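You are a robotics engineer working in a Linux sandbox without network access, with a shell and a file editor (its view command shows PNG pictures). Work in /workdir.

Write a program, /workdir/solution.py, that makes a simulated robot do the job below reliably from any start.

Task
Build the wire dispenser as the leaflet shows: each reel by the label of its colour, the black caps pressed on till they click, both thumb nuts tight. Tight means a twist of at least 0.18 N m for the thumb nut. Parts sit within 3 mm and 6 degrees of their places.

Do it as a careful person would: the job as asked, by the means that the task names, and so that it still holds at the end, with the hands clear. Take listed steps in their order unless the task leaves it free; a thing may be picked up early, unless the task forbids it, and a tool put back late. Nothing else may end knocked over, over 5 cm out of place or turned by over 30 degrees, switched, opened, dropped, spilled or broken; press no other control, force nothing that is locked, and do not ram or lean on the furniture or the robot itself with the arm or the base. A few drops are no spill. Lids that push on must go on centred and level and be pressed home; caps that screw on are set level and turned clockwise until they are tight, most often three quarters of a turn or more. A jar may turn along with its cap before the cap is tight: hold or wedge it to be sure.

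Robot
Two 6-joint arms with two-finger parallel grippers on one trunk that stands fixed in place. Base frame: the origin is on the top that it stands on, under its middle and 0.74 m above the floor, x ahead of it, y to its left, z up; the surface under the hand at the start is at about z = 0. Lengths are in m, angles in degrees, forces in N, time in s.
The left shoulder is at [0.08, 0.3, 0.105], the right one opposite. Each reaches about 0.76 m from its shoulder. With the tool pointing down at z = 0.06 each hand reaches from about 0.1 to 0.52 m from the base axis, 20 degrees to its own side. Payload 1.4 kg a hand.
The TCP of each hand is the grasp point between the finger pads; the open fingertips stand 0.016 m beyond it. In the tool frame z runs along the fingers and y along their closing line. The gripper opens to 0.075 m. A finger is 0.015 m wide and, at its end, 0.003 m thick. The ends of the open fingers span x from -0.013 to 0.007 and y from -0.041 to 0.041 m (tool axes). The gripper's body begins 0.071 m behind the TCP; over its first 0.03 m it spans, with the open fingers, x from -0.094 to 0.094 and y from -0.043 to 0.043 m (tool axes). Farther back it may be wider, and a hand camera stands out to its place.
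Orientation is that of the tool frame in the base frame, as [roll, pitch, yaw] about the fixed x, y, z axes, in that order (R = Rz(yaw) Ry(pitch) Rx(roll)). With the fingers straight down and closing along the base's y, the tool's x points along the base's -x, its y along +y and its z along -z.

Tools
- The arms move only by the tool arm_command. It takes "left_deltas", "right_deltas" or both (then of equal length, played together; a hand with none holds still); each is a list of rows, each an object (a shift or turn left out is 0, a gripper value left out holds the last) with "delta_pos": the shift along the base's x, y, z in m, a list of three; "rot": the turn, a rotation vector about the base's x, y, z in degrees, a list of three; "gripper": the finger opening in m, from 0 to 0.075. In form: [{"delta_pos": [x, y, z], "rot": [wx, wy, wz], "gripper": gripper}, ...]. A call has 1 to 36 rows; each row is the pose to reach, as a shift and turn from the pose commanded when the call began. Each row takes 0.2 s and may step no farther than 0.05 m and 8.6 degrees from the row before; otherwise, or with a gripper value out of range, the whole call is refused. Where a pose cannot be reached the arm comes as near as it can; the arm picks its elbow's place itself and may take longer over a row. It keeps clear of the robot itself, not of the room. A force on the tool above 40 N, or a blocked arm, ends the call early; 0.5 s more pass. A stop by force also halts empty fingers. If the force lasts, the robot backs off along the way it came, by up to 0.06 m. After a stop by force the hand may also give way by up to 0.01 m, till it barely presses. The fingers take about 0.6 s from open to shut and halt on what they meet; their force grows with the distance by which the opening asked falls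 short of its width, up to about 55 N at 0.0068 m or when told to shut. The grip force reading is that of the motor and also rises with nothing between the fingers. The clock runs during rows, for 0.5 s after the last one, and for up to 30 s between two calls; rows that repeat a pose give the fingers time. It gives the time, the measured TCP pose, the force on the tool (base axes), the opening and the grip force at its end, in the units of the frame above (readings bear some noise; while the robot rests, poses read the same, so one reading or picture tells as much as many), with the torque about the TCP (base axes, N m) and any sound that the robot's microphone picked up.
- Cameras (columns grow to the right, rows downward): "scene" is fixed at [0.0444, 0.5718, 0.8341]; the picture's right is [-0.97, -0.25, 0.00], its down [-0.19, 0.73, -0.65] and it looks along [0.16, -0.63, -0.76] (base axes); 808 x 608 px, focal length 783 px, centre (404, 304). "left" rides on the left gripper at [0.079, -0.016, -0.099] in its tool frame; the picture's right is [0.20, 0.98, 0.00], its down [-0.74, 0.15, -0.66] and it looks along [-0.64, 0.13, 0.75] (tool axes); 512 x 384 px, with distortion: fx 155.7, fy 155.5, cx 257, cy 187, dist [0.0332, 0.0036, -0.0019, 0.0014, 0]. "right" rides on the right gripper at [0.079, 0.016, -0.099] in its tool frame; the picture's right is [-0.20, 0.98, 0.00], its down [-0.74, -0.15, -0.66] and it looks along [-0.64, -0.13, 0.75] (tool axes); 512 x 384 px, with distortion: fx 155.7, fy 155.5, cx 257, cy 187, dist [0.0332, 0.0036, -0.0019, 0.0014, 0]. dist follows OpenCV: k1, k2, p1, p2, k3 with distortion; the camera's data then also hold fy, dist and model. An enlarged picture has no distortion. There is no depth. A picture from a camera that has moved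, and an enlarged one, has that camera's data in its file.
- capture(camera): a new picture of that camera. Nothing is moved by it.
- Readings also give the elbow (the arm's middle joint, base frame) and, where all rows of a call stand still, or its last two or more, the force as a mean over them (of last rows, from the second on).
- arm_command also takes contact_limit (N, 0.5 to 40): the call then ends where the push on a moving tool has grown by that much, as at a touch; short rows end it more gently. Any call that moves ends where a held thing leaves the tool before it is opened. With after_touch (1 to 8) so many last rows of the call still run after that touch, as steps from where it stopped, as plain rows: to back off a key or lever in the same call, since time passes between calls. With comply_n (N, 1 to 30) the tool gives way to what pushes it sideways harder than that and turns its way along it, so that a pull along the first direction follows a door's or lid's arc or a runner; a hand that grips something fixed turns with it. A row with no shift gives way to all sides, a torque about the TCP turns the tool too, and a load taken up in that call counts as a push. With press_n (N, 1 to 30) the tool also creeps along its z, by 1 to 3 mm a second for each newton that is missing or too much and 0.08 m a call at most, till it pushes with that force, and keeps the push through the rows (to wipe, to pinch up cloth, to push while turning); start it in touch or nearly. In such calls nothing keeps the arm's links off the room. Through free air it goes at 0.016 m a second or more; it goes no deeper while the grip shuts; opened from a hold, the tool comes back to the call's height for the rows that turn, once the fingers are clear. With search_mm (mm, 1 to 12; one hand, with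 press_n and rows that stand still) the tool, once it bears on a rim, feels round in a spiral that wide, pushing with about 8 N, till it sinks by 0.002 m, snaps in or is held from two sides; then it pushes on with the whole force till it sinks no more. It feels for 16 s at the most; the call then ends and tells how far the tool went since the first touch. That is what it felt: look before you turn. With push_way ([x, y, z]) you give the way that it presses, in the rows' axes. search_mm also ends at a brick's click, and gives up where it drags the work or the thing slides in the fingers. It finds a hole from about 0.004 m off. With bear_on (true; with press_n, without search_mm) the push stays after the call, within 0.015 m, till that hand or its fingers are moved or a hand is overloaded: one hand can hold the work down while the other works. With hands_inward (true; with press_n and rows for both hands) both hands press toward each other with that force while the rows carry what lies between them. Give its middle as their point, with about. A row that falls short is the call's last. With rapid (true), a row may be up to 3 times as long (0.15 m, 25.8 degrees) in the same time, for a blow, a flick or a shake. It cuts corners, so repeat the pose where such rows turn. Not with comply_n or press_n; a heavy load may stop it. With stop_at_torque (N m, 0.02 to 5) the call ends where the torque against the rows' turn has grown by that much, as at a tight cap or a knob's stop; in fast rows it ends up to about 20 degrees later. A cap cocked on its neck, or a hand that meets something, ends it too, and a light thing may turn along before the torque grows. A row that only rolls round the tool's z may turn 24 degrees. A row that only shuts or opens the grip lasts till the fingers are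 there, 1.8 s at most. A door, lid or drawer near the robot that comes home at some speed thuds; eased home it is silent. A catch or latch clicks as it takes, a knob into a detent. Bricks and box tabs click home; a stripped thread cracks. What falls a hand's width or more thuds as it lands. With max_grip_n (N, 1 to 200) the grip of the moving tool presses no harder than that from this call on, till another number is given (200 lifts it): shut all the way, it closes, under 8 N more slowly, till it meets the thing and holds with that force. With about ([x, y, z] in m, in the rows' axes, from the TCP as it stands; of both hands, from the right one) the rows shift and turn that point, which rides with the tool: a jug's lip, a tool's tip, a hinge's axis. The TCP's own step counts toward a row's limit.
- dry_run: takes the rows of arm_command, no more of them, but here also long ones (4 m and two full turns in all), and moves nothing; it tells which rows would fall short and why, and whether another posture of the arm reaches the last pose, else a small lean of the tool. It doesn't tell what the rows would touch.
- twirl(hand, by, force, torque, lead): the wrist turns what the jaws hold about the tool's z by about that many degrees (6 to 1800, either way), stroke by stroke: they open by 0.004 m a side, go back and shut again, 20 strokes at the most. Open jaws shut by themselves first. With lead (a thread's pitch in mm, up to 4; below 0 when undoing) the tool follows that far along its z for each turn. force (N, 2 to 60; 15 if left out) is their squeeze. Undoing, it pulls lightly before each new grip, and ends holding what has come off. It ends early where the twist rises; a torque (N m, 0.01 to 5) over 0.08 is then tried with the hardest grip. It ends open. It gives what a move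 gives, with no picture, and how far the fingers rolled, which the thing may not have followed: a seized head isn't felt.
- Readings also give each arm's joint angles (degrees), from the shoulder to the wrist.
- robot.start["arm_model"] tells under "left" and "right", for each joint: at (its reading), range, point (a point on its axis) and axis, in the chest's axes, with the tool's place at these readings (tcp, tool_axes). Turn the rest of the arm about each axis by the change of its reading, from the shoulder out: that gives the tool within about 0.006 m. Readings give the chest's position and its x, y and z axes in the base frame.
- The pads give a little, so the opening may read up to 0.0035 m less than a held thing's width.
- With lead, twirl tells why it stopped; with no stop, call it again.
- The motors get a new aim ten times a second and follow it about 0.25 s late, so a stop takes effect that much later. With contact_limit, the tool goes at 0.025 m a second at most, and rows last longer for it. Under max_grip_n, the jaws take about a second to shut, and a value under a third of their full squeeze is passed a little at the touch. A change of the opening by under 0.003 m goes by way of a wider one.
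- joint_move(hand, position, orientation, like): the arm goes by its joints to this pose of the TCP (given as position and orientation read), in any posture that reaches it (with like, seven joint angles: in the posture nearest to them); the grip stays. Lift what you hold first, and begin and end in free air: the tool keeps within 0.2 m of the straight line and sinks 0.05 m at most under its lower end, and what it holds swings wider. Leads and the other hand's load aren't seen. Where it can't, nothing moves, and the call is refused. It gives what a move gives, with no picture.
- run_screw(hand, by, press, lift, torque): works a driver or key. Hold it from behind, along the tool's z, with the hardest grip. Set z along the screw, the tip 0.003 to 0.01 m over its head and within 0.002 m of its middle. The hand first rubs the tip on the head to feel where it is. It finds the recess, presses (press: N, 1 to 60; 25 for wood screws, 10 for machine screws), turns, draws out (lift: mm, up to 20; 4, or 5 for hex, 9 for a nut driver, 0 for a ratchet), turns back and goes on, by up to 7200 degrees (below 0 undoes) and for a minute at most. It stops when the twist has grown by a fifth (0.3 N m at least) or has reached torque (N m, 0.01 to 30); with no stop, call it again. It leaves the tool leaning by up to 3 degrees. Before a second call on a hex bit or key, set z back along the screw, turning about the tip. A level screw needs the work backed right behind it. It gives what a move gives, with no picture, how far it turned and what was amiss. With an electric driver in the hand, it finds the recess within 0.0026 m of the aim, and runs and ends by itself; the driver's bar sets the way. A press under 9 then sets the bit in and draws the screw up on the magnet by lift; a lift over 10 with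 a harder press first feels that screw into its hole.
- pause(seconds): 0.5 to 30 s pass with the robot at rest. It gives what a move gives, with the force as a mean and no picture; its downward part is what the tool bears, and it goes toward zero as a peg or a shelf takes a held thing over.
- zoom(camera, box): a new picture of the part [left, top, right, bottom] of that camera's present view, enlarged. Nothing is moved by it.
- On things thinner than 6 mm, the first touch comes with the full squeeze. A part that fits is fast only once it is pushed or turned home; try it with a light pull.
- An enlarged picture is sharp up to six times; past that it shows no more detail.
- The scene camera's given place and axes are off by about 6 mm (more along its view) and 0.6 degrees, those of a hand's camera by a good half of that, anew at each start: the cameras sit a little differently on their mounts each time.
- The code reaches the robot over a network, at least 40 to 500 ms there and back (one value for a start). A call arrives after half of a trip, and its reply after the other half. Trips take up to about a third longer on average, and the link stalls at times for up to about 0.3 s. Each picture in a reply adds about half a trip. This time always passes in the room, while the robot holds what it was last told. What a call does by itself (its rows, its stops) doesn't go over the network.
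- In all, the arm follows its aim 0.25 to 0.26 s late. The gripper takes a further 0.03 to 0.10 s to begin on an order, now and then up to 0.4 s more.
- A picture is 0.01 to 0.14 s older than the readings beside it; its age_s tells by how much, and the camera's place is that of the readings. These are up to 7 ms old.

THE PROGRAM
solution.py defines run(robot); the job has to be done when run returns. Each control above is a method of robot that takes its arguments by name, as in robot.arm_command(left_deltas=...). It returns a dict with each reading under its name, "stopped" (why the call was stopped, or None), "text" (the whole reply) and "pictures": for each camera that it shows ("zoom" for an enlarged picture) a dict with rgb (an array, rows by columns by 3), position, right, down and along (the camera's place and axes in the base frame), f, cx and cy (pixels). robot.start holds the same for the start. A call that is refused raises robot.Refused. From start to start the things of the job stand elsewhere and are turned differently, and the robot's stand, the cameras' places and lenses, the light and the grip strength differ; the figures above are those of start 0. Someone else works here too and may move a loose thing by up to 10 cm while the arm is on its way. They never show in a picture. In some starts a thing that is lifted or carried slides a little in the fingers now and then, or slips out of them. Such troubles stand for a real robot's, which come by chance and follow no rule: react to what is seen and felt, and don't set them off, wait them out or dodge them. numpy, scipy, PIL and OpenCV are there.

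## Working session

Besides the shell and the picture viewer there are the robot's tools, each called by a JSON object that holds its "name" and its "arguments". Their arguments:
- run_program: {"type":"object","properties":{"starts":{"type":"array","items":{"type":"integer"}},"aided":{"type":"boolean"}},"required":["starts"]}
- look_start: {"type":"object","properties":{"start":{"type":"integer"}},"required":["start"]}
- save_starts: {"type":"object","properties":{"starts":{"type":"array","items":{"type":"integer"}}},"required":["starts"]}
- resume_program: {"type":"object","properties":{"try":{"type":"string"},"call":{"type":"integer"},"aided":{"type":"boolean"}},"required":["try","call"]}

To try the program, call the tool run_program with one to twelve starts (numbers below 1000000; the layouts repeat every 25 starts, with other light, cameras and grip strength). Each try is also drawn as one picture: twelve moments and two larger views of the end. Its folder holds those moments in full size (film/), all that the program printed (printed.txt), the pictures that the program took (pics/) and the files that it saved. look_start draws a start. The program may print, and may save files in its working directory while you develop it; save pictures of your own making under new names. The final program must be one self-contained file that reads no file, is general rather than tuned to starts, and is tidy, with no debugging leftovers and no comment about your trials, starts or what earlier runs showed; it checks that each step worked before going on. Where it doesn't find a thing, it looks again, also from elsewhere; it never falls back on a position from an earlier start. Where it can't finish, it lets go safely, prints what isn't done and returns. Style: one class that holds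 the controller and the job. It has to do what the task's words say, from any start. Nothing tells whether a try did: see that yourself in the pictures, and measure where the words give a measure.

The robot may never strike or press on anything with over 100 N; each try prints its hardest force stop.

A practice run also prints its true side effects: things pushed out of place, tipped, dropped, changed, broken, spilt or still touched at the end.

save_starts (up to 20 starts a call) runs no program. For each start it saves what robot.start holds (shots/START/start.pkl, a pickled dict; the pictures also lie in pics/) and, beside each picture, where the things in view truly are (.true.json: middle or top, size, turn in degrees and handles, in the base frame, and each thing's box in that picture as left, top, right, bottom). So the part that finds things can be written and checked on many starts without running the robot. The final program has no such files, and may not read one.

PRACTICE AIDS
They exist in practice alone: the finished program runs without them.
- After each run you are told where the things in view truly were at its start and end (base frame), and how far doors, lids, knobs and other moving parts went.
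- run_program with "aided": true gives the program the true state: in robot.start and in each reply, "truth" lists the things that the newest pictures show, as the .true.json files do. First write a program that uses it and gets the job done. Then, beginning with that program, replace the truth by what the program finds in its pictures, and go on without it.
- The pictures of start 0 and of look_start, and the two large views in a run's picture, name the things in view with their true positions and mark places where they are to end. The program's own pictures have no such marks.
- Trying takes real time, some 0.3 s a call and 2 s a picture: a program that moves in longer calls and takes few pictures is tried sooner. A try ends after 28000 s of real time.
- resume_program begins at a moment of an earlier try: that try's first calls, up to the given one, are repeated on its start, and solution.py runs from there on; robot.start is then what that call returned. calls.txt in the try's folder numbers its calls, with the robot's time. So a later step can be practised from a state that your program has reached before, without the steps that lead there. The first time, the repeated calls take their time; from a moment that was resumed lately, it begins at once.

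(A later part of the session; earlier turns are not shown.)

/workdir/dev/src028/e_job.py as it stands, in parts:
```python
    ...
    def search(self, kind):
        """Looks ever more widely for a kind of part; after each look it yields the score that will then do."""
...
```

```bash
cd /workdir; f=runs/028_start300/printed.txt; grep -n -B3 -A2 "out of reach" $f | cut -c1-260 | head -50; cat src/d_robot.py | sed -n 1,150p
```

```text
314-[430] ===== black cap [ 0.048 -0.085] 633.5
315-[430] pick black cap [ 0.228 -0.301  0.   ] right 75 12 0.12 direct
316-[433] loose black cap 0.88 [ 225.4 -301.    -0.1] [ 0.4 -1.  -0.1] up -0.0
317:  #434 t=643.2 arm_command: None | right hand out of reach, approached as far as the arm can: row 8 (row 8: the arm would meet the robot's body; short by 0.001 m and 6.0 degrees)
318-[435] loose black cap 0.91 [ 225.9 -302.5    0.3] [ 0.5 -1.5  0.4] up -0.0
319:  #436 t=644.5 arm_command: None | right hand out of reach, approached as far as the arm can: row 1 (row 1: the arm would meet the robot's body; short by 0.003 m and 8.0 degrees)
320-[436]     settle [ 1.   0.  19.7]
321:  #437 t=645.4 arm_command: None | right hand out of reach, approached as far as the arm can: row 1 (row 1: the arm would meet the robot's body; short by 0.003 m and 8.0 degrees)
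322-[437]     settle [ 1.   0.  19.7]
323-[437] take -15 12 0.0326 [0.6, 0.7, 0.5]
324:  #438 t=646.2 arm_command: None | right hand out of reach, approached as far as the arm can: row 1 (row 1: the arm would meet the robot's body; short by 0.004 m and 7.0 degrees)
325-[438] pick black cap [ 0.226 -0.303  0.   ] right -46 12 0.05 direct
326-[441] loose black cap 0.93 [ 225.5 -302.7   -0. ] [-1.4  1.8 -0. ] up -0.0
# ---------------------------------------------------------------- the controller and the job

MAP_STEP = 0.003
MAP = ground_grid((0.35, -0.05), (0.45, 0.75), 0, MAP_STEP)
WORK_AREA = (np.abs(MAP[..., :2] - (0.38, -0.11)) < (0.32, 0.58)).all(-1)
TILES = [box_corners(frame((x, y, 0)), (0.11, 0.12), 0) for x in (0.17, 0.38, 0.59) for y in (-0.57, -0.34, -0.11, 0.12, 0.35)]
LOOKOUTS = [(0.24, -90, 0), (0.24, 90, 0), (0.24, 0, -5), (0.33, 0, 8), (0.38, 0, 25), (0.38, 0, 38)]      # distance, swing, lean
SURE = 0.78                                 # a part that scores more than this is taken to be there


class DispenserBuilder:
    """Drives the robot through the leaflet's steps.  A step that cannot be done raises RuntimeError."""

    def __init__(self, robot):
        self.robot, self.reading = robot, robot.start
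        self.arms = {hand: self.describe_arm(hand) for hand in HANDS}
        self.lenses = {name: make_view(picture, np.eye(4)) for name, picture in robot.start["pictures"].items()}
        self.scene_pose = picture_pose(robot.start["pictures"]["scene"])
        self.tables = {}                    # the table's colour in each camera
        self.base = self.base_guess = None
        self.labels = tuple(REELS)          # the labels' colours from left to right, once they are read
        self.sightings = []                 # hand camera fits of the base, for calibration
        self.bare = np.zeros(MAP.shape[:2], bool)       # where bare table has been seen
        self.loose = []                     # parts believed to lie about
        self.decoys = []                    # places where a closer look showed no part
        self.fitted = []                    # parts that sit on the base
        self.fallen = set()                 # the names of parts that have slipped from the fingers
        self.held = None
        self.clicked = False                # whether the present part has been heard to snap on

    # ------------------------------------------------------------ readings and motion

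    def describe_arm(self, hand):
        """The arm's kinematic model and camera mount as given, with no corrections yet."""
        model, chest = self.robot.start["arm_model"][hand], np.array(self.robot.start["chest position"])
        axes = np.array(model["axis"])[JOINTS]
        home = frame(model["tcp"] + chest, Rotation.from_matrix(np.array(model["tool_axes"]).T).as_matrix())
        mount = np.linalg.inv(home) @ picture_pose(self.robot.start["pictures"][hand])
        return SimpleNamespace(
            axes=axes / np.linalg.norm(axes, axis=1, keepdims=True), points=np.array(model["point"])[JOINTS] + chest,
            home_angles=np.radians(model["at"])[JOINTS], home_pose=home, limits=np.radians(model["range"])[JOINTS],
            given_mount=mount, mount=mount, mount_error=np.zeros(6), offsets=np.zeros(6), tips=None, parked=False)

    def call(self, control, **arguments):
        reply = getattr(self.robot, control)(**arguments)
        if "left_position" in reply:
            self.reading = reply
        self.clicked |= "snap" in (reply.get("heard") or "")
        return reply

    def read_pose(self, hand):
        rotation = Rotation.from_euler("xyz", self.reading[hand + "_orientation"], degrees=True)
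        return frame(self.reading[hand + "_position"], rotation.as_matrix())

    def true_angles(self, hand, pose=None):
        """Calibrated joint angles.  They come from the pose, which is read more finely than they are."""
        arm, coarse = self.arms[hand], np.radians(self.reading[hand + "_joint angles"])[JOINTS]
        angles = inverse(arm, self.read_pose(hand) if pose is None else pose, coarse)
        return (coarse if angles is None else angles) + arm.offsets

    def tool(self, hand):
        return forward(self.arms[hand], self.true_angles(hand))[0]

    def opening(self, hand):
        return self.reading[hand + "_width"]

    def path_through(self, hand, poses, stride):
        """Poses, as the arm reads them, that lead through true poses and never dip below a straight line."""
        arm, angles = self.arms[hand], self.true_angles(hand)
        path = [forward(arm, angles - arm.offsets)[0]]
        for pose in poses:
            here, goal = forward(arm, angles)[0], nearest_angles(arm, pose)
            straight, count = (forward(arm, goal)[0] - here)[:3, 3], 1
            while True:
                steps = [path[-1]]
                for share in np.arange(1, count + 1) / count:
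                    between = angles + share * (goal - angles)
                    error = here[:3, 3] + share * straight - forward(arm, between)[0][:3, 3]
                    error = error if np.linalg.norm(straight) < 0.13 else UP * max(error[2], 0)
                    steps.append(frame(error) @ forward(arm, between - arm.offsets)[0])
                excess = max(max(np.linalg.norm((b - a)[:3, 3]) / stride, angle_between(a, b) / 8) for a, b in zip(steps, steps[1:]))
                if excess <= 1 and (count > 1 or np.abs(goal - angles).max() < 0.5):
                    break
                count = int(count * max(excess, 1)) + 1
            path, angles = path + steps[1:], goal
        return path

    def move(self, hand, *poses, opening=None, stride=0.04, exact=False, **options):
        """Moves through the poses.

        An exact move ends with every joint turning its usual way, so that friction holds the
        tool back by the same amount each time and drops out of the next move.
        """
        arm = self.arms[hand]
        arm.parked = False
        if exact:
            goal = nearest_angles(arm, poses[-1])
            poses = (*poses[:-1], *(forward(arm, goal + share * WIND_UP)[0] for share in (1, 1, 0.6, 0.3, 0.1, 0)))
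        path = self.path_through(hand, poses, stride)
        path += path[-1:] * 3                   # gives the soft joints time to arrive
        for first in range(0, len(path) - 1, 36):
            rows = rows_along(path[first:first + 37])
            if opening is not None:
                rows[0]["gripper"] = float(opening)
            reply = self.call("arm_command", **{hand + "_deltas": rows}, **options)
            if reply["stopped"] or "out of reach" in reply["text"]:
                break
        return reply

    def miss(self, hand, pose):
        """Where the fingertips are, from where the pose puts them."""
        return place(self.tool(hand), FINGERTIP) - place(pose, FINGERTIP)

    def settle(self, hand, pose, tolerance, tries=3):
        """Comes down on a pose in free air; tells whether the fingertips ended near it."""
        for _ in range(tries):
            self.move(hand, pose, stride=0.02, exact=True)
            trace("    settle", (self.miss(hand, pose) * 1000).round(1))
            if np.linalg.norm(self.miss(hand, pose) * [1, 1, 0.5]) < tolerance:
                break
        return np.linalg.norm(self.miss(hand, pose)) < 0.004

    def grip(self, hand, opening, force=GRIP_FORCE):
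        return self.call("arm_command", **{hand + "_deltas": [{"gripper": float(opening)}]}, max_grip_n=force)

    def overhead(self, hand, pose, height, farthest=1.0):
        """The pose with its fingertips at this height at least, changed so that the arm takes it with ease."""
        arm = self.arms[hand]
        distance = distance_of(arm, pose[:3, 3])
        pose = raised(outwards(arm, pose, np.clip(distance, 0.24, farthest) - distance), max(height - place(pose, FINGERTIP)[2], 0))
        while distance_of(arm, pose[:3, 3]) > 0.3 and not reaches(arm, pose):
            pose = outwards(arm, pose, -0.008)
        return forward(arm, within_limits(arm, inverse(arm, pose)))[0]

    def travel(self, hand, pose, opening=None, height=0.09):
        """Goes up, across and down to the pose, with the other arm out of the way."""
        self.park(HANDS[1 - HANDS.index(hand)])
        self.swing(hand, pose, opening, height)

    def swing(self, hand, pose, opening, height):
        """Goes to the pose by way of this height, a second time if it was stopped short."""
        for _ in range(2):
            here = self.tool(hand)
            way = [self.overhead(hand, end, height) for end in (here, pose)]
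            if np.linalg.norm(here[:2, 3] - pose[:2, 3]) > 0.1:
                way[1:1] = [self.overhead(hand, end, height, 0.4) for end in (here, pose)]
            self.move(hand, *way, pose, opening=opening, exact=True)
            if np.linalg.norm(self.miss(hand, pose)) < 0.02 or self.lost_grip():
                break
```

```bash
cd /workdir; ls runs/028_start110/pics | sed -n '1,4p'; ls runs/028_start110/pics | grep -E "^(57[5-9]|58[0-6])" ; cat dev/pic.py | head -40; sed -n 195,280p src/c_parts.py
```

```text
000_left.json
000_left.png
000_right.json
000_right.png
577_zoom.json
577_zoom.png
578_zoom.json
578_zoom.png
579_zoom.json
579_zoom.png
580_zoom.json
580_zoom.png
581_zoom.json
581_zoom.png
582_zoom.json
582_zoom.png
583_zoom.json
583_zoom.png
584_zoom.json
584_zoom.png
585_zoom.json
585_zoom.png
586_zoom.json
586_zoom.png
"""pic.py run call call ... : montage of the pictures taken in these calls (1-based)"""
import sys
from replay import *
from mont import mont
st,L,N=load(sys.argv[1])
ims=[];names=[]
for a in sys.argv[2:]:
    if ':' in a:
        lo,hi=map(int,a.split(':')); idx=range(lo,hi+1)
    else: idx=[int(a)]
    for i in idx:
        for p in L[i-1][2]['pictures'].values():
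            ims.append(cv2.imread(p['file'])); names.append(i)
n=len(ims); cols=1 if n==1 else 2 if n<=4 else 3 if n<=9 else 4
mont([cv2.resize(i,(512,384)) if n>1 else i for i in ims],cols,w=None if cols<4 else 400,names=names)
print(n)

def fit_part(views, kind, guess, doubt, hidden=None, reach=0.003):
    """Fits a part's pose.

    The result's share tells how much of the outline is truly there, and weakest how much of its faintest curve.
    """
    pivot, step = place(guess, (0, 0, kind.height / 2)), np.zeros(6)
    for reaches_out in ((reach, reach, 0.6 * reach), (0.0012, 0.0008, 0.0008)):
        shape = part_outline(kind, nudged(guess, step, pivot), views[0].pose[:3, 3], hidden)
        fit = fit_outline(views, shape, guess, pivot, doubt, reaches_out, step, kind.rough)
        step = fit.step
    fit.kind, fit.share = kind, fit.on_edge.mean()
    fit.weakest = min(fit.on_edge[shape.curve == k].mean() for k in set(shape.curve) if k <= len(kind.rings))
    return fit


def locate_part(view, kind, guess, doubt, hidden=None):
    """The best fit of a part that may be a centimetre from the guess."""
    fits = []
    offsets = np.minimum(2 * np.array(doubt[:3]), 0.006) * np.vstack([np.zeros(3), -np.eye(3)[::-1], np.eye(3)[::-1]])
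    for offset, reach in itertools.product(offsets, (0.003, 0.007)):
        fits.append(fit_part([view], kind, guess @ frame(offset), doubt, hidden, reach))
        if fits[-1].share > 0.85:
            break
    best = max(fits, key=lambda fit: fit.share)
    return max(fit_part([view], kind, best.pose, doubt, hidden, 0.0015), best, key=lambda fit: round(fit.share, 1))


def locate_loose(view, kind, guess):
    """The fit of a part that rests near the guess.  A view from straight above leaves its height much as guessed."""
    ray = view.pose[:3, 3] - guess[:3, 3]
    rise = np.interp(np.linalg.norm(ray[:2]) / ray[2], (0.2, 0.45), (0.0004, 0.004))
    doubt = [0.005, 0.005, rise] + ([0.015, 0.015, 0.05] if kind is GUARD else [1e-4, 1e-4, 0.5 if kind.pitch else 1e-4])
    if kind.pitch:
        starts = [level_frame(guess[:3, 3] + shift * ray * [1, 1, 0] / ray[2], yaw)
                  for shift in (0, 0.008) for yaw in range(0, 180, 15)]
        guess = max((fit_part([view], kind, start, doubt, reach=0.007) for start in starts), key=lambda fit: fit.share).pose
    return locate_part(view, kind, guess, doubt)


def shows_colour(view, table, kind, axle, radius):
    """Whether a circle round this axle, on the part's nearer face, has the part's colour."""
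    near = np.copysign(np.ptp(kind.profile[:, 1]) / 2, place(np.linalg.inv(axle), view.pose[:3, 3])[2])
    return likeness(kind.shades, top_view(view, place(axle, circle((0, 0, near), radius, 30)[0])[None]), table).mean() > 0.5


def locate_leaning(view, table, kind, middle):
    """The fit of a wide part whose middle is near this point, however it has tipped."""
    def fit_from(middle, axle, reach):
        x, y, z = axle * np.copysign(1, axle[2])
        wheel = tipped(kind, np.degrees(np.arctan2(np.hypot(x, y), z)))
        guess = level_frame(middle - UP * wheel.middle, np.degrees(np.arctan2(y, x)))
        fit = fit_part([view], wheel, guess, [0.007, 0.007, 0.01, 0.2, 0.2, 0.2], reach=reach)
        fit.middle, fit.axle = (fit.pose @ axle_frame(wheel))[:3, [3, 2]].T
        return fit

    def best_of(fits, count, reach):
        return [fit_from(fit.middle, fit.axle, reach) for fit in sorted(fits, key=lambda fit: -fit.share)[:count]]

    ray = (middle - view.pose[:3, 3]) / np.linalg.norm(middle - view.pose[:3, 3])
    axles = np.vstack([circle(UP * rise, 1, count)[0] for rise, count in ((2.7, 5), (0.9, 8), (0.25, 9))])
    fits = best_of([fit_from(middle, axle, 0.007) for axle in axles], 5, 0.005)
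    fits += [fit_from(fit.middle, fit.axle - 2 * (fit.axle @ ray) * ray, 0.004) for fit in fits]    # mirror images look much alike
    best, = best_of(best_of(fits, 3, 0.002), 1, 0.001)
    doubtful = abs(best.axle @ ray) < 0.25 and best.weakest < 0.9       # seen edge on, any straight line looks like it
    best.share *= not doubtful and shows_colour(view, table, kind, best.pose @ axle_frame(best.kind), 0.85 * kind.radius)
    best.pose = level_frame(best.middle - UP * best.kind.middle, yaw_of(best.pose))
    return best


def recognise(view, table, part, fallen):
    """The fit of a loose part near where it is believed to be; the fit's kind tells which way up it lies."""
    name = part.kind.name
    best = locate_loose(view, UPRIGHT[name], part.pose)
    if fallen and name in LABEL_DOWN and shows_colour(view, table, best.kind, best.pose @ axle_frame(best.kind), 0.013):
        best.kind = LABEL_DOWN[name]
    for kind in (kinds[name] for kinds in (INVERTED, LYING) if name in kinds):
        needed = max(best.weakest + kind.handicap, 0.7 if kind.pitch else 0.4)
        if needed < 1:
            fit = locate_loose(view, kind, part.pose)
            best = fit if fit.weakest > needed else best
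    if fallen and part.kind.wide and best.share < 0.9:
        fit = locate_leaning(view, table, UPRIGHT[name], place(part.pose, UP * part.kind.middle))
        best = fit if fit.share > max(best.share + 0.1, 0.7) and fit.kind.pitch > 8 else best
    return best
```

```bash
cd /workdir; python3 - <<'E'
import glob,re
rows=[]
for f in sorted(glob.glob('runs/0[12]*_start*/printed.txt')):
    L=open(f).read().split('\n')
    for i,l in enumerate(L):
        m=re.search(r'\] pick (.*?) \[(.*?)\] (\w+) (-?\d+) (-?\d+) ([\d.]+) (\w+)',l)
        if m and float(m.group(6))-(0.8 if m.group(7)=='relay' else 0)>0.75:
            res='-'
            for k in L[i+1:i+30]:
                if '] pick' in k: break
                if '] take' in k: res=k.split('take')[1][:40]
                if '] held' in k: res+=' HELD'; break
            rows.append((float(m.group(6)),f[5:20],m.group(1),m.group(2),m.group(7),res))
for r in sorted(rows): print(*r)
E
```

```text
0.78 028_start700025 felt washer 0.109 0.177 0.008 direct -
0.79 017_start37/pri felt washer  0.61   0.238 -0.003 direct  -6 30 0.0391 [2.3, -0.1, 3.6] HELD
0.81 028_start90007/ green reel 0.629 0.148 0.    direct  -14 36 0.0541 [1.6, -1.0, 1.9] HELD
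0.85 022_start57/pri green reel 0.629 0.148 0.    direct  -15 36 0.0668 [0.3, -0.8, 1.9]
0.85 027_start90009/ nylon roller 0.556 0.017 0.    direct -
0.88 027_start397/pr felt washer 0.531 0.166 0.003 direct  14 36 0.0387 [-0.5, 0.1, 1.9] HELD
0.88 027_start90009/ nylon roller 0.562 0.307 0.    direct -
0.89 021_start48/pri green reel  0.614  0.289 -0.001 direct  44 30 0.0543 [-2.1, 0.4, -1.8]
0.9 022_start57/pri green reel  0.506 -0.066 -0.016 direct  31 18 0.0459 [-7.0, -3.1, 0.1] HELD
0.92 021_start54/pri black cap  0.42  -0.15   0.018 direct -
0.94 021_start54/pri black cap  0.321 -0.123  0.009 direct  108 12 0.0324 [-3.7, -2.7, -0.4]
0.95 021_start56/pri black cap  0.415 -0.024  0.018 direct -
0.98 022_start57/pri green reel  0.629  0.153 -0.    direct  -44 36 0.0537 [5.9, 0.2, 6.1]
0.99 022_start57/pri green reel  0.63   0.153 -0.001 direct  15 36 0.0668 [6.6, -3.2, 1.2]
1.01 021_start54/pri black cap  0.378 -0.095  0.01  direct -
1.01 027_start90005/ nylon roller 0.544 0.285 0.    direct -
1.04 021_start54/pri black cap  0.415 -0.153  0.018 direct -
1.04 021_start54/pri black cap  0.415 -0.153  0.018 direct -
1.08 021_start48/pri black cap 0.429 0.102 0.018 direct -
1.1 021_start54/pri black cap  0.415 -0.153  0.018 direct -
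1.16 021_start54/pri black cap  0.322 -0.122  0.012 direct -
1.17 021_start52/pri nylon roller  0.534 -0.097  0.    direct -
1.18 022_start64/pri green reel  0.528 -0.    -0.006 direct  -6 30 0.0672 [5.8, -4.7, -0.4]
1.2 028_start90005/ nylon roller  0.308 -0.125  0.021 direct -
1.21 022_start64/pri blue reel 0.33  0.218 0.004 direct  33 18 0.0672 [-0.8, -2.1, 23.6]
1.25 014_start33/pri black cap  0.165 -0.295  0.    direct  -110 41 0.0204 [1.3, -3.0, 2.2] HELD
1.33 021_start54/pri black cap  0.321 -0.12   0.008 direct -
1.38 022_start64/pri blue reel 0.33  0.217 0.005 direct -
1.44 014_start29/pri nylon roller  0.142 -0.325  0.    direct  -62 -10 0.023 [-2.1, 0.2, 1.4] HELD
1.44 017_start41/pri guard  0.48  -0.439  0.012 direct  -83 6 0.0333 [-2.6, 1.1, 0.8] HELD
1.51 022_start64/pri blue reel 0.329 0.217 0.004 direct  33 18 0.0458 [-2.4, 1.2, 0.2] HELD
1.55 021_start54/pri nylon roller  0.141 -0.326  0.    direct  -63 -10 0.0225 [-0.9, -0.6, 7.2] HELD
1.6 014_start32/pri green reel  0.633  0.148 -0.004 relay  -15 30 0.0552 [7.3, -0.7, 4.4]
1.61 021_start54/pri black cap  0.42  -0.158  0.018 direct -
1.62 021_start49/pri black cap  0.439 -0.233  0.018 direct -
1.62 027_start90009/ nylon roller  0.529 -0.039  0.    relay -
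1.63 028_start90005/ nylon roller  0.307 -0.124  0.021 direct -
1.65 021_start56/pri black cap 0.331 0.036 0.009 direct  43 12 0.0243 [-6.7, -5.3, 16.1]
1.66 021_start54/pri black cap  0.32  -0.119  0.008 direct  84 12 0.0329 [-3.1, -2.5, -1.6]
1.67 021_start52/pri nylon roller 0.539 0.192 0.    relay -
1.71 028_start700025 felt washer 0.097 0.187 0.008 relay  -42 -20 0.0369 [-0.2, 0.7, 0.5] HELD
1.75 021_start53/pri black cap  0.403 -0.235  0.018 direct -
1.81 022_start64/pri blue reel  0.328  0.22  -0.001 direct  33 18 0.0672 [-2.1, -3.1, 23.9]
1.82 021_start48/pri black cap 0.327 0.086 0.007 direct -
1.83 028_start110/pr guard  0.436 -0.348  0.01  direct  -94 6 0.0333 [-3.7, 0.7, 1.0] HELD
1.85 022_start63/pri green reel 0.597 0.25  0.    direct  25 24 0.0543 [6.5, -0.3, 4.7]
1.88 022_start64/pri blue reel  0.328  0.22  -0.002 direct -
1.89 021_start54/pri black cap  0.318 -0.121  0.012 direct  108 12 0.0326 [-3.2, -2.0, -0.1]
1.96 014_start29/pri guard  0.455 -0.456  0.012 direct  -86 6 0.033 [-5.5, 2.4, 1.8] HELD
1.99 014_start30/pri guard  0.432 -0.471  0.012 direct  78 18 0.0334 [-1.6, 2.3, 1.0] HELD
2.0 021_start56/pri black cap 0.333 0.034 0.009 direct -
2.01 022_start62/pri green reel 0.141 0.283 0.    relay  37 -30 0.0538 [2.9, 1.8, 0.8] HELD
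2.01 027_start90009/ nylon roller  0.551 -0.076  0.    direct -
2.06 027_start110/pr felt washer 0.456 0.278 0.    direct  74 36 0.037 [-5.0, 1.7, 0.7] HELD
2.07 021_start54/pri guard  0.342 -0.186  0.018 direct  -75 12 0.0336 [2.6, 2.1, 3.5] HELD
2.17 022_start64/pri blue reel  0.329  0.218 -0.008 direct  33 24 0.0671 [-4.3, -2.8, 25.1]
2.18 022_start64/pri blue reel  0.328  0.22  -0.002 direct  32 36 0.0667 [0.9, 2.8, 8.3]
2.18 027_start90009/ nylon roller  0.539 -0.377  0.    direct -
2.2 022_start64/pri blue reel  0.328  0.22  -0.002 direct  32 36 0.0667 [3.7, 6.8, 0.8]
2.23 027_start397/pr guard  0.444 -0.356  0.012 direct  -78 6 0.0332 [1.7, -0.4, 5.8] HELD
2.26 021_start52/pri nylon roller  0.528 -0.498  0.    direct -
2.26 021_start54/pri black cap  0.324 -0.118  0.006 direct -
2.26 027_start90009/ nylon roller  0.553 -0.037  0.    direct -
2.28 027_start700025 felt washer  0.127 -0.034  0.    direct -
2.33 017_start38/pri guard  0.444 -0.25   0.012 direct  83 6 0.0331 [-5.0, -0.9, 0.7] HELD
2.42 027_start90009/ nylon roller  0.516 -0.383  0.    direct -
2.44 014_start29/pri thumb nut  0.328 -0.121  0.018 direct -
2.44 021_start51/pri guard  0.495 -0.286  0.012 direct  78 6 0.0333 [-5.4, -0.8, 0.7]
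2.44 027_start222/pr guard  0.444 -0.358  0.012 direct  -78 6 0.0333 [-2.9, 1.0, 2.1] HELD
2.44 028_start90005/ guard  0.435 -0.469  0.012 direct  -102 6 0.0331 [0.5, 0.0, 1.1] HELD
2.44 028_start90005/ nylon roller  0.136  0.035 -0.003 direct -
2.46 014_start29/pri thumb nut  0.328 -0.122  0.018 direct -
2.49 014_start33/pri guard  0.48  -0.361  0.012 direct  79 6 0.0338 [3.8, 0.9, 5.0] HELD
2.53 021_start51/pri felt washer  0.281 -0.021  0.    direct -
2.53 021_start51/pri felt washer  0.282 -0.021  0.    direct -
2.57 017_start40/pri guard  0.474 -0.594  0.012 direct  -101 24 0.033 [7.4, -3.9, 2.9] HELD
2.59 021_start54/pri black cap  0.415 -0.155  0.021 direct -
2.6 017_start43/pri guard  0.468 -0.463  0.012 direct  -91 6 0.0334 [-5.5, 2.5, -0.1] HELD
2.6 027_start118/pr guard  0.468 -0.463  0.012 direct  -91 6 0.0332 [-0.3, 0.4, -0.7] HELD
2.62 014_start28/pri thumb nut  0.33  -0.235  0.018 direct -
2.62 027_start90009/ nylon roller  0.527 -0.076  0.    direct -
2.63 014_start28/pri thumb nut  0.33  -0.226  0.018 direct -
2.63 017_start34/pri guard  0.456 -0.442  0.012 direct  -97 6 0.0336 [-4.3, 2.4, -0.7] HELD
2.63 027_start309/pr guard  0.456 -0.442  0.012 direct  -97 6 0.0331 [-0.1, 0.3, 1.4] HELD
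2.65 021_start53/pri black cap  0.398 -0.235  0.021 direct  66 12 0.0323 [-3.3, -5.5, 6.2]
2.67 021_start54/pri guard  0.375 -0.21   0.018 direct  -107 -20 0.0333 [2.0, -2.4, 6.1] HELD
2.67 028_start90009/ guard  0.456 -0.441  0.01  direct  -97 12 0.0331 [-6.2, 1.6, -0.3]
2.68 027_start110/pr guard  0.435 -0.349  0.012 direct  -93 6 0.0333 [0.9, 0.3, 2.7] HELD
2.77 027_start90009/ felt washer 0.648 0.073 0.    relay  -21 41 0.0369 [-6.5, 2.1, -0.6] HELD
2.85 021_start53/pri black cap  0.4   -0.234  0.018 direct  -27 24 0.0322 [-5.8, 3.1, 10.6]
2.87 021_start53/pri black cap  0.397 -0.235  0.022 direct  67 12 0.0328 [1.3, -0.2, 1.3]
2.88 021_start53/pri black cap  0.397 -0.236  0.021 direct  67 12 0.033 [0.6, 0.2, 1.3]
2.91 021_start53/pri black cap  0.397 -0.236  0.021 direct  67 6 0.0331 [0.2, -0.1, 0.8]
2.91 021_start53/pri black cap  0.398 -0.236  0.021 direct  66 12 0.0331 [-2.8, -0.7, -0.8]
2.91 021_start53/pri black cap  0.398 -0.236  0.021 direct  67 6 0.0329 [4.6, 1.8, 1.0]
2.92 027_start90009/ nylon roller  0.115 -0.281  0.    relay -
2.92 027_start90009/ nylon roller  0.115 -0.281  0.    relay -
2.93 021_start53/pri black cap  0.398 -0.235  0.02  direct  51 12 0.0325 [-5.9, 0.7, 28.3]
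2.94 027_start90009/ nylon roller  0.558 -0.006  0.    direct -
2.97 021_start51/pri guard  0.37  -0.076  0.015 direct  -94 12 0.0447 [-3.9, 0.0, 3.7]
2.99 021_start51/pri guard  0.37  -0.078  0.017 direct -
3.03 021_start51/pri guard  0.369 -0.076  0.017 direct -
3.03 021_start51/pri guard  0.37  -0.077  0.016 direct  -94 12 0.0449 [-5.8, 2.0, 6.5]
3.04 021_start53/pri black cap  0.398 -0.235  0.021 direct  66 6 0.0329 [-3.4, 1.5, 15.3]
3.08 014_start25/pri felt washer  0.526 -0.341  0.    direct -
3.08 027_start309/pr felt washer 0.659 0.066 0.    relay  -36 41 0.0368 [-9.9, 1.8, -0.2] HELD
3.11 021_start51/pri guard  0.371 -0.077  0.018 direct  -94 12 0.0445 [-1.5, -4.3, 10.1]
3.11 021_start51/pri guard  0.371 -0.077  0.018 direct  -94 12 0.0447 [-3.4, -1.3, 6.6]
3.12 027_start110/pr green reel 0.574 0.23  0.    direct  8 36 0.054 [0.7, 0.6, 4.0] HELD
3.15 021_start51/pri guard  0.37  -0.077  0.016 direct -
3.19 027_start303/pr guard  0.501 -0.457  0.012 direct  -63 24 0.0332 [0.2, 0.2, 1.3] HELD
3.2 021_start53/pri black cap  0.398 -0.235  0.02  direct  66 12 0.0329 [1.1, -5.2, 9.5]
3.24 027_start90009/ nylon roller 0.465 0.426 0.    direct -
3.28 021_start53/pri black cap  0.403 -0.23   0.006 direct  -25 18 0.0326 [-3.5, -1.4, -0.8]
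3.34 028_start110/pr felt washer  0.46   0.282 -0.002 direct  74 36 0.0371 [-5.0, 0.4, 0.8] HELD
3.37 021_start51/pri guard  0.369 -0.076  0.016 direct  -94 12 0.0331 [-4.3, 3.1, 1.4] HELD
3.37 021_start53/pri black cap  0.397 -0.237  0.023 direct  67 12 0.0325 [0.1, -4.1, 8.3]
3.39 027_start90005/ nylon roller  0.517 -0.21   0.    direct -
3.47 027_start90009/ nylon roller  0.546 -0.199  0.    direct -
3.51 021_start53/pri black cap  0.402 -0.232  0.019 direct  68 12 0.0325 [-2.9, -3.8, 7.2]
3.51 027_start90009/ nylon roller 0.555 0.454 0.    direct -
3.52 028_start110/pr nylon roller  0.418 -0.191  0.021 direct -
3.53 021_start53/pri black cap  0.398 -0.234  0.02  direct  58 6 0.0327 [-6.4, 0.0, 28.7]
3.65 021_start51/pri guard  0.372 -0.077  0.018 direct -
3.69 021_start51/pri guard  0.372 -0.08   0.017 direct -
3.7 028_start90005/ nylon roller  0.401 -0.267  0.018 direct -
3.71 021_start51/pri guard  0.373 -0.079  0.017 direct -
3.72 021_start51/pri guard  0.372 -0.08   0.017 direct  86 6 0.0446 [-2.2, 2.1, 10.5]
3.72 021_start51/pri guard  0.372 -0.08   0.017 direct -
3.72 027_start90005/ nylon roller  0.402 -0.308  0.018 direct -
3.72 028_start110/pr nylon roller  0.395 -0.169  0.02  direct -
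3.73 021_start51/pri guard  0.372 -0.08   0.017 direct -
3.73 028_start110/pr thumb nut  0.396 -0.003  0.019 direct -
3.75 021_start51/pri guard  0.373 -0.08   0.017 direct -
3.76 028_start90005/ nylon roller  0.403 -0.308  0.019 direct -
3.77 021_start53/pri black cap  0.402 -0.234  0.017 direct  -24 12 0.033 [-2.7, 0.0, -2.2]
3.79 027_start90009/ nylon roller  0.548 -0.176  0.    direct -
3.8 027_start90009/ nylon roller  0.524 -0.178  0.    direct -
3.84 027_start90009/ nylon roller  0.542 -0.258  0.    direct -
3.84 027_start90009/ nylon roller  0.544 -0.22   0.    direct -
3.84 028_start90009/ thumb nut  0.414 -0.128  0.018 direct -
3.87 021_start52/pri nylon roller  0.529 -0.346  0.    direct -
3.92 021_start53/pri black cap  0.402 -0.237  0.017 direct  67 6 0.0325 [-3.9, -5.4, 6.9]
3.95 028_start90005/ nylon roller  0.403 -0.31   0.021 direct -
4.0 027_start90005/ nylon roller  0.405 -0.27   0.018 direct -
4.01 021_start51/pri guard  0.372 -0.079  0.017 direct  86 6 0.0449 [-0.7, 1.8, 7.8]
4.04 027_start90009/ nylon roller  0.522 -0.203  0.    direct -
4.05 027_start90005/ nylon roller  0.388 -0.288  0.018 direct -
4.07 028_start90009/ nylon roller  0.393 -0.284  0.016 direct -
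4.09 021_start52/pri nylon roller  0.396 -0.367  0.018 direct -
4.15 028_start90005/ nylon roller  0.39  -0.295  0.027 direct -
4.18 027_start90009/ nylon roller  0.397 -0.281  0.018 direct -
4.25 027_start90009/ nylon roller 0.6   0.298 0.    direct -
4.26 028_start110/pr green reel  0.58   0.235 -0.003 direct  9 36 0.0545 [-1.3, -0.1, -1.0] HELD
4.29 021_start52/pri nylon roller  0.53  -0.289  0.    direct -
4.32 021_start54/pri black cap  0.418 -0.154  0.01  direct  38 24 0.0324 [-4.8, -1.1, 15.7]
4.49 027_start90005/ nylon roller  0.39  -0.288  0.02  direct -
4.49 028_start90005/ nylon roller  0.395 -0.292  0.024 direct -
4.51 028_start110/pr nylon roller  0.404 -0.167  0.02  direct -
4.73 014_start29/pri thumb nut  0.416 -0.111  0.018 direct -
4.73 021_start54/pri black cap  0.414 -0.153  0.01  direct -
5.06 021_start52/pri nylon roller  0.066 -0.411  0.    direct -
5.32 021_start54/pri black cap  0.415 -0.154  0.015 direct  29 18 0.0321 [-9.5, -1.2, 33.5]
5.78 021_start53/pri black cap  0.404 -0.229  0.009 direct  64 12 0.0327 [-2.9, 0.9, 17.0]
6.12 027_start90009/ nylon roller 0.648 0.301 0.    direct -
6.14 021_start53/pri black cap  0.401 -0.233  0.012 direct  -27 24 0.0326 [-3.6, 2.1, 10.4]
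6.34 028_start90009/ felt washer 0.641 0.076 0.    relay  -37 41 0.051 [0.4, -0.3, 1.3]
7.17 021_start53/pri black cap  0.402 -0.233  0.016 direct  -39 12 0.0327 [2.8, -0.1, 0.5]
7.25 021_start53/pri black cap  0.401 -0.236  0.018 direct  68 6 0.0329 [-2.3, -3.4, 2.7]
7.25 028_start90009/ felt washer  0.655  0.066 -0.004 relay  -36 41 0.0367 [1.7, -0.2, 2.1] HELD
7.33 021_start53/pri black cap  0.402 -0.234  0.019 direct  -30 6 0.0329 [-2.0, 0.3, -1.3]
7.33 021_start53/pri black cap  0.403 -0.234  0.018 direct -
7.47 027_start90009/ nylon roller 0.699 0.279 0.    relay -
7.73 027_start90009/ nylon roller  0.682 -0.398  0.    relay -
8.41 027_start110/pr nylon roller  0.659 -0.261  0.    direct -
9.52 027_start110/pr nylon roller 0.668 0.372 0.    direct -
```

```bash
cd /workdir/dev; python3 pic.py 028_start110 552 553 576:579 2>&1 | tail -3; cd ..; sed -n 576,586p runs/028_start110/calls.txt | cut -c1-200; sed -n 60,135p src/c_parts.py
```

```text
5
576 794.5 s capture
577 794.7 s zoom
578 798.7 s arm_command
579 798.8 s zoom
580 801.4 s arm_command
581 809.4 s arm_command
582 817.4 s arm_command
583 820.0 s arm_command
584 820.1 s capture
585 820.3 s zoom
586 821.0 s zoom

def same_posture(kind, other):
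    return kind.profile is other.profile and abs(kind.pitch - other.pitch) < 20


def loose_part(kind, pose, score=1.0):
    return SimpleNamespace(kind=kind, pose=pose, score=score, failures=[])


def top_of(part):
    return part.pose[2, 3] + part.kind.height


def axle_frame(kind):
    return frame(UP * kind.middle, turn([0, np.radians(kind.pitch), 0]))


def extent(kind):
    """Half the part's length and half its width."""
    return np.array([max(kind.length / 2, kind.radius), kind.radius])


def covers(kind, pose, points, margin):
    """Which points lie over the part, or within the margin of it."""
    local = place(np.linalg.inv(pose), points)[..., :2]
    if kind.length:
        return (np.abs(local) < extent(kind) + margin).all(-1)
    return np.linalg.norm(local, axis=-1) < kind.radius + margin


def same_part(part, other):
    return other.kind.name == part.kind.name and covers(part.kind, other.pose, part.pose[:3, 3], 0.005)


def rim(kind, step):
    if kind.length:
        return rectangle((0, 0, 0), extent(kind), 2 * step)
    return circle((0, 0, 0), kind.radius, max(int(2 * np.pi * kind.radius / step), 16))


def likeness(ranges, colours, table):
    """How well each colour lies within one of these ranges of shade, from 0 to 1."""
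    shade, softness = shades(colours, table), np.array([0.3, 0.1, 0.14])
    margins = [np.minimum(shade - low, high - shade) / softness for low, high in np.swapaxes(ranges, 1, 2)]
    return (np.clip(0.5 + np.array(margins), 0, 1).prod(-1).max(0) * np.isfinite(colours[..., 0])).astype(np.float32)


def spot_parts(view, table, kind, centre, half, floor, step=0.002):
    """Places where a silhouette of the part's shape and colour stands on the floor, best first."""
    pad = int((extent(kind)[0] + 0.012) / step)
    grids = [ground_grid(centre, np.add(half, pad * step), floor + z, step) for z in (0, kind.profile[1, 1])]
    layers = [top_view(view, grid) for grid in grids]
    alike = [likeness(kind.shades, colours, table) for colours in layers]
    ground = BARE_TABLE if floor < BASE_TOP else ANY_WOOD if floor == BASE_TOP else ANYTHING
    bottom, top = ((1 - like) * (0.5 + 0.5 * likeness(ground, colours, table)) for like, colours in zip(alike, layers))
    spots = grids[0][pad:-pad, pad:-pad]
    away = spots[..., :2] - view.pose[:2, 3]

    def at(image, offset):
        row, column = pad + np.round(offset[:2] / step).astype(int)
        return image[row:row + spots.shape[0], column:column + spots.shape[1]]

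    scores = []
    yaws = np.arange(0, 180, 3) if kind.length else [0]
    for yaw in yaws if alike[1].max() > 0.5 else []:
        points, outward = (v @ turn(UP * np.radians(yaw)).T for v in rim(kind, 0.006))
        total = 0
        for point, normal in zip(points, outward):
            inside = at(alike[1], point - 0.0025 * normal) + at(alike[1], point - 0.33 * kind.radius * normal)
            beyond = point + 0.003 * normal
            total += inside / 2 * np.where(away @ normal[:2] > 0, at(top, beyond), at(bottom, beyond))
        scores.append(total / len(points))
    found, best = [], np.max(scores, 0) if scores else np.zeros((1, 1))
    while best.max() > 0.4 and len(found) < 6:
        cell = np.unravel_index(best.argmax(), best.shape)
        near = np.linalg.norm(spots - spots[cell], axis=-1) < max(1.8 * kind.radius, kind.length / 2)
```

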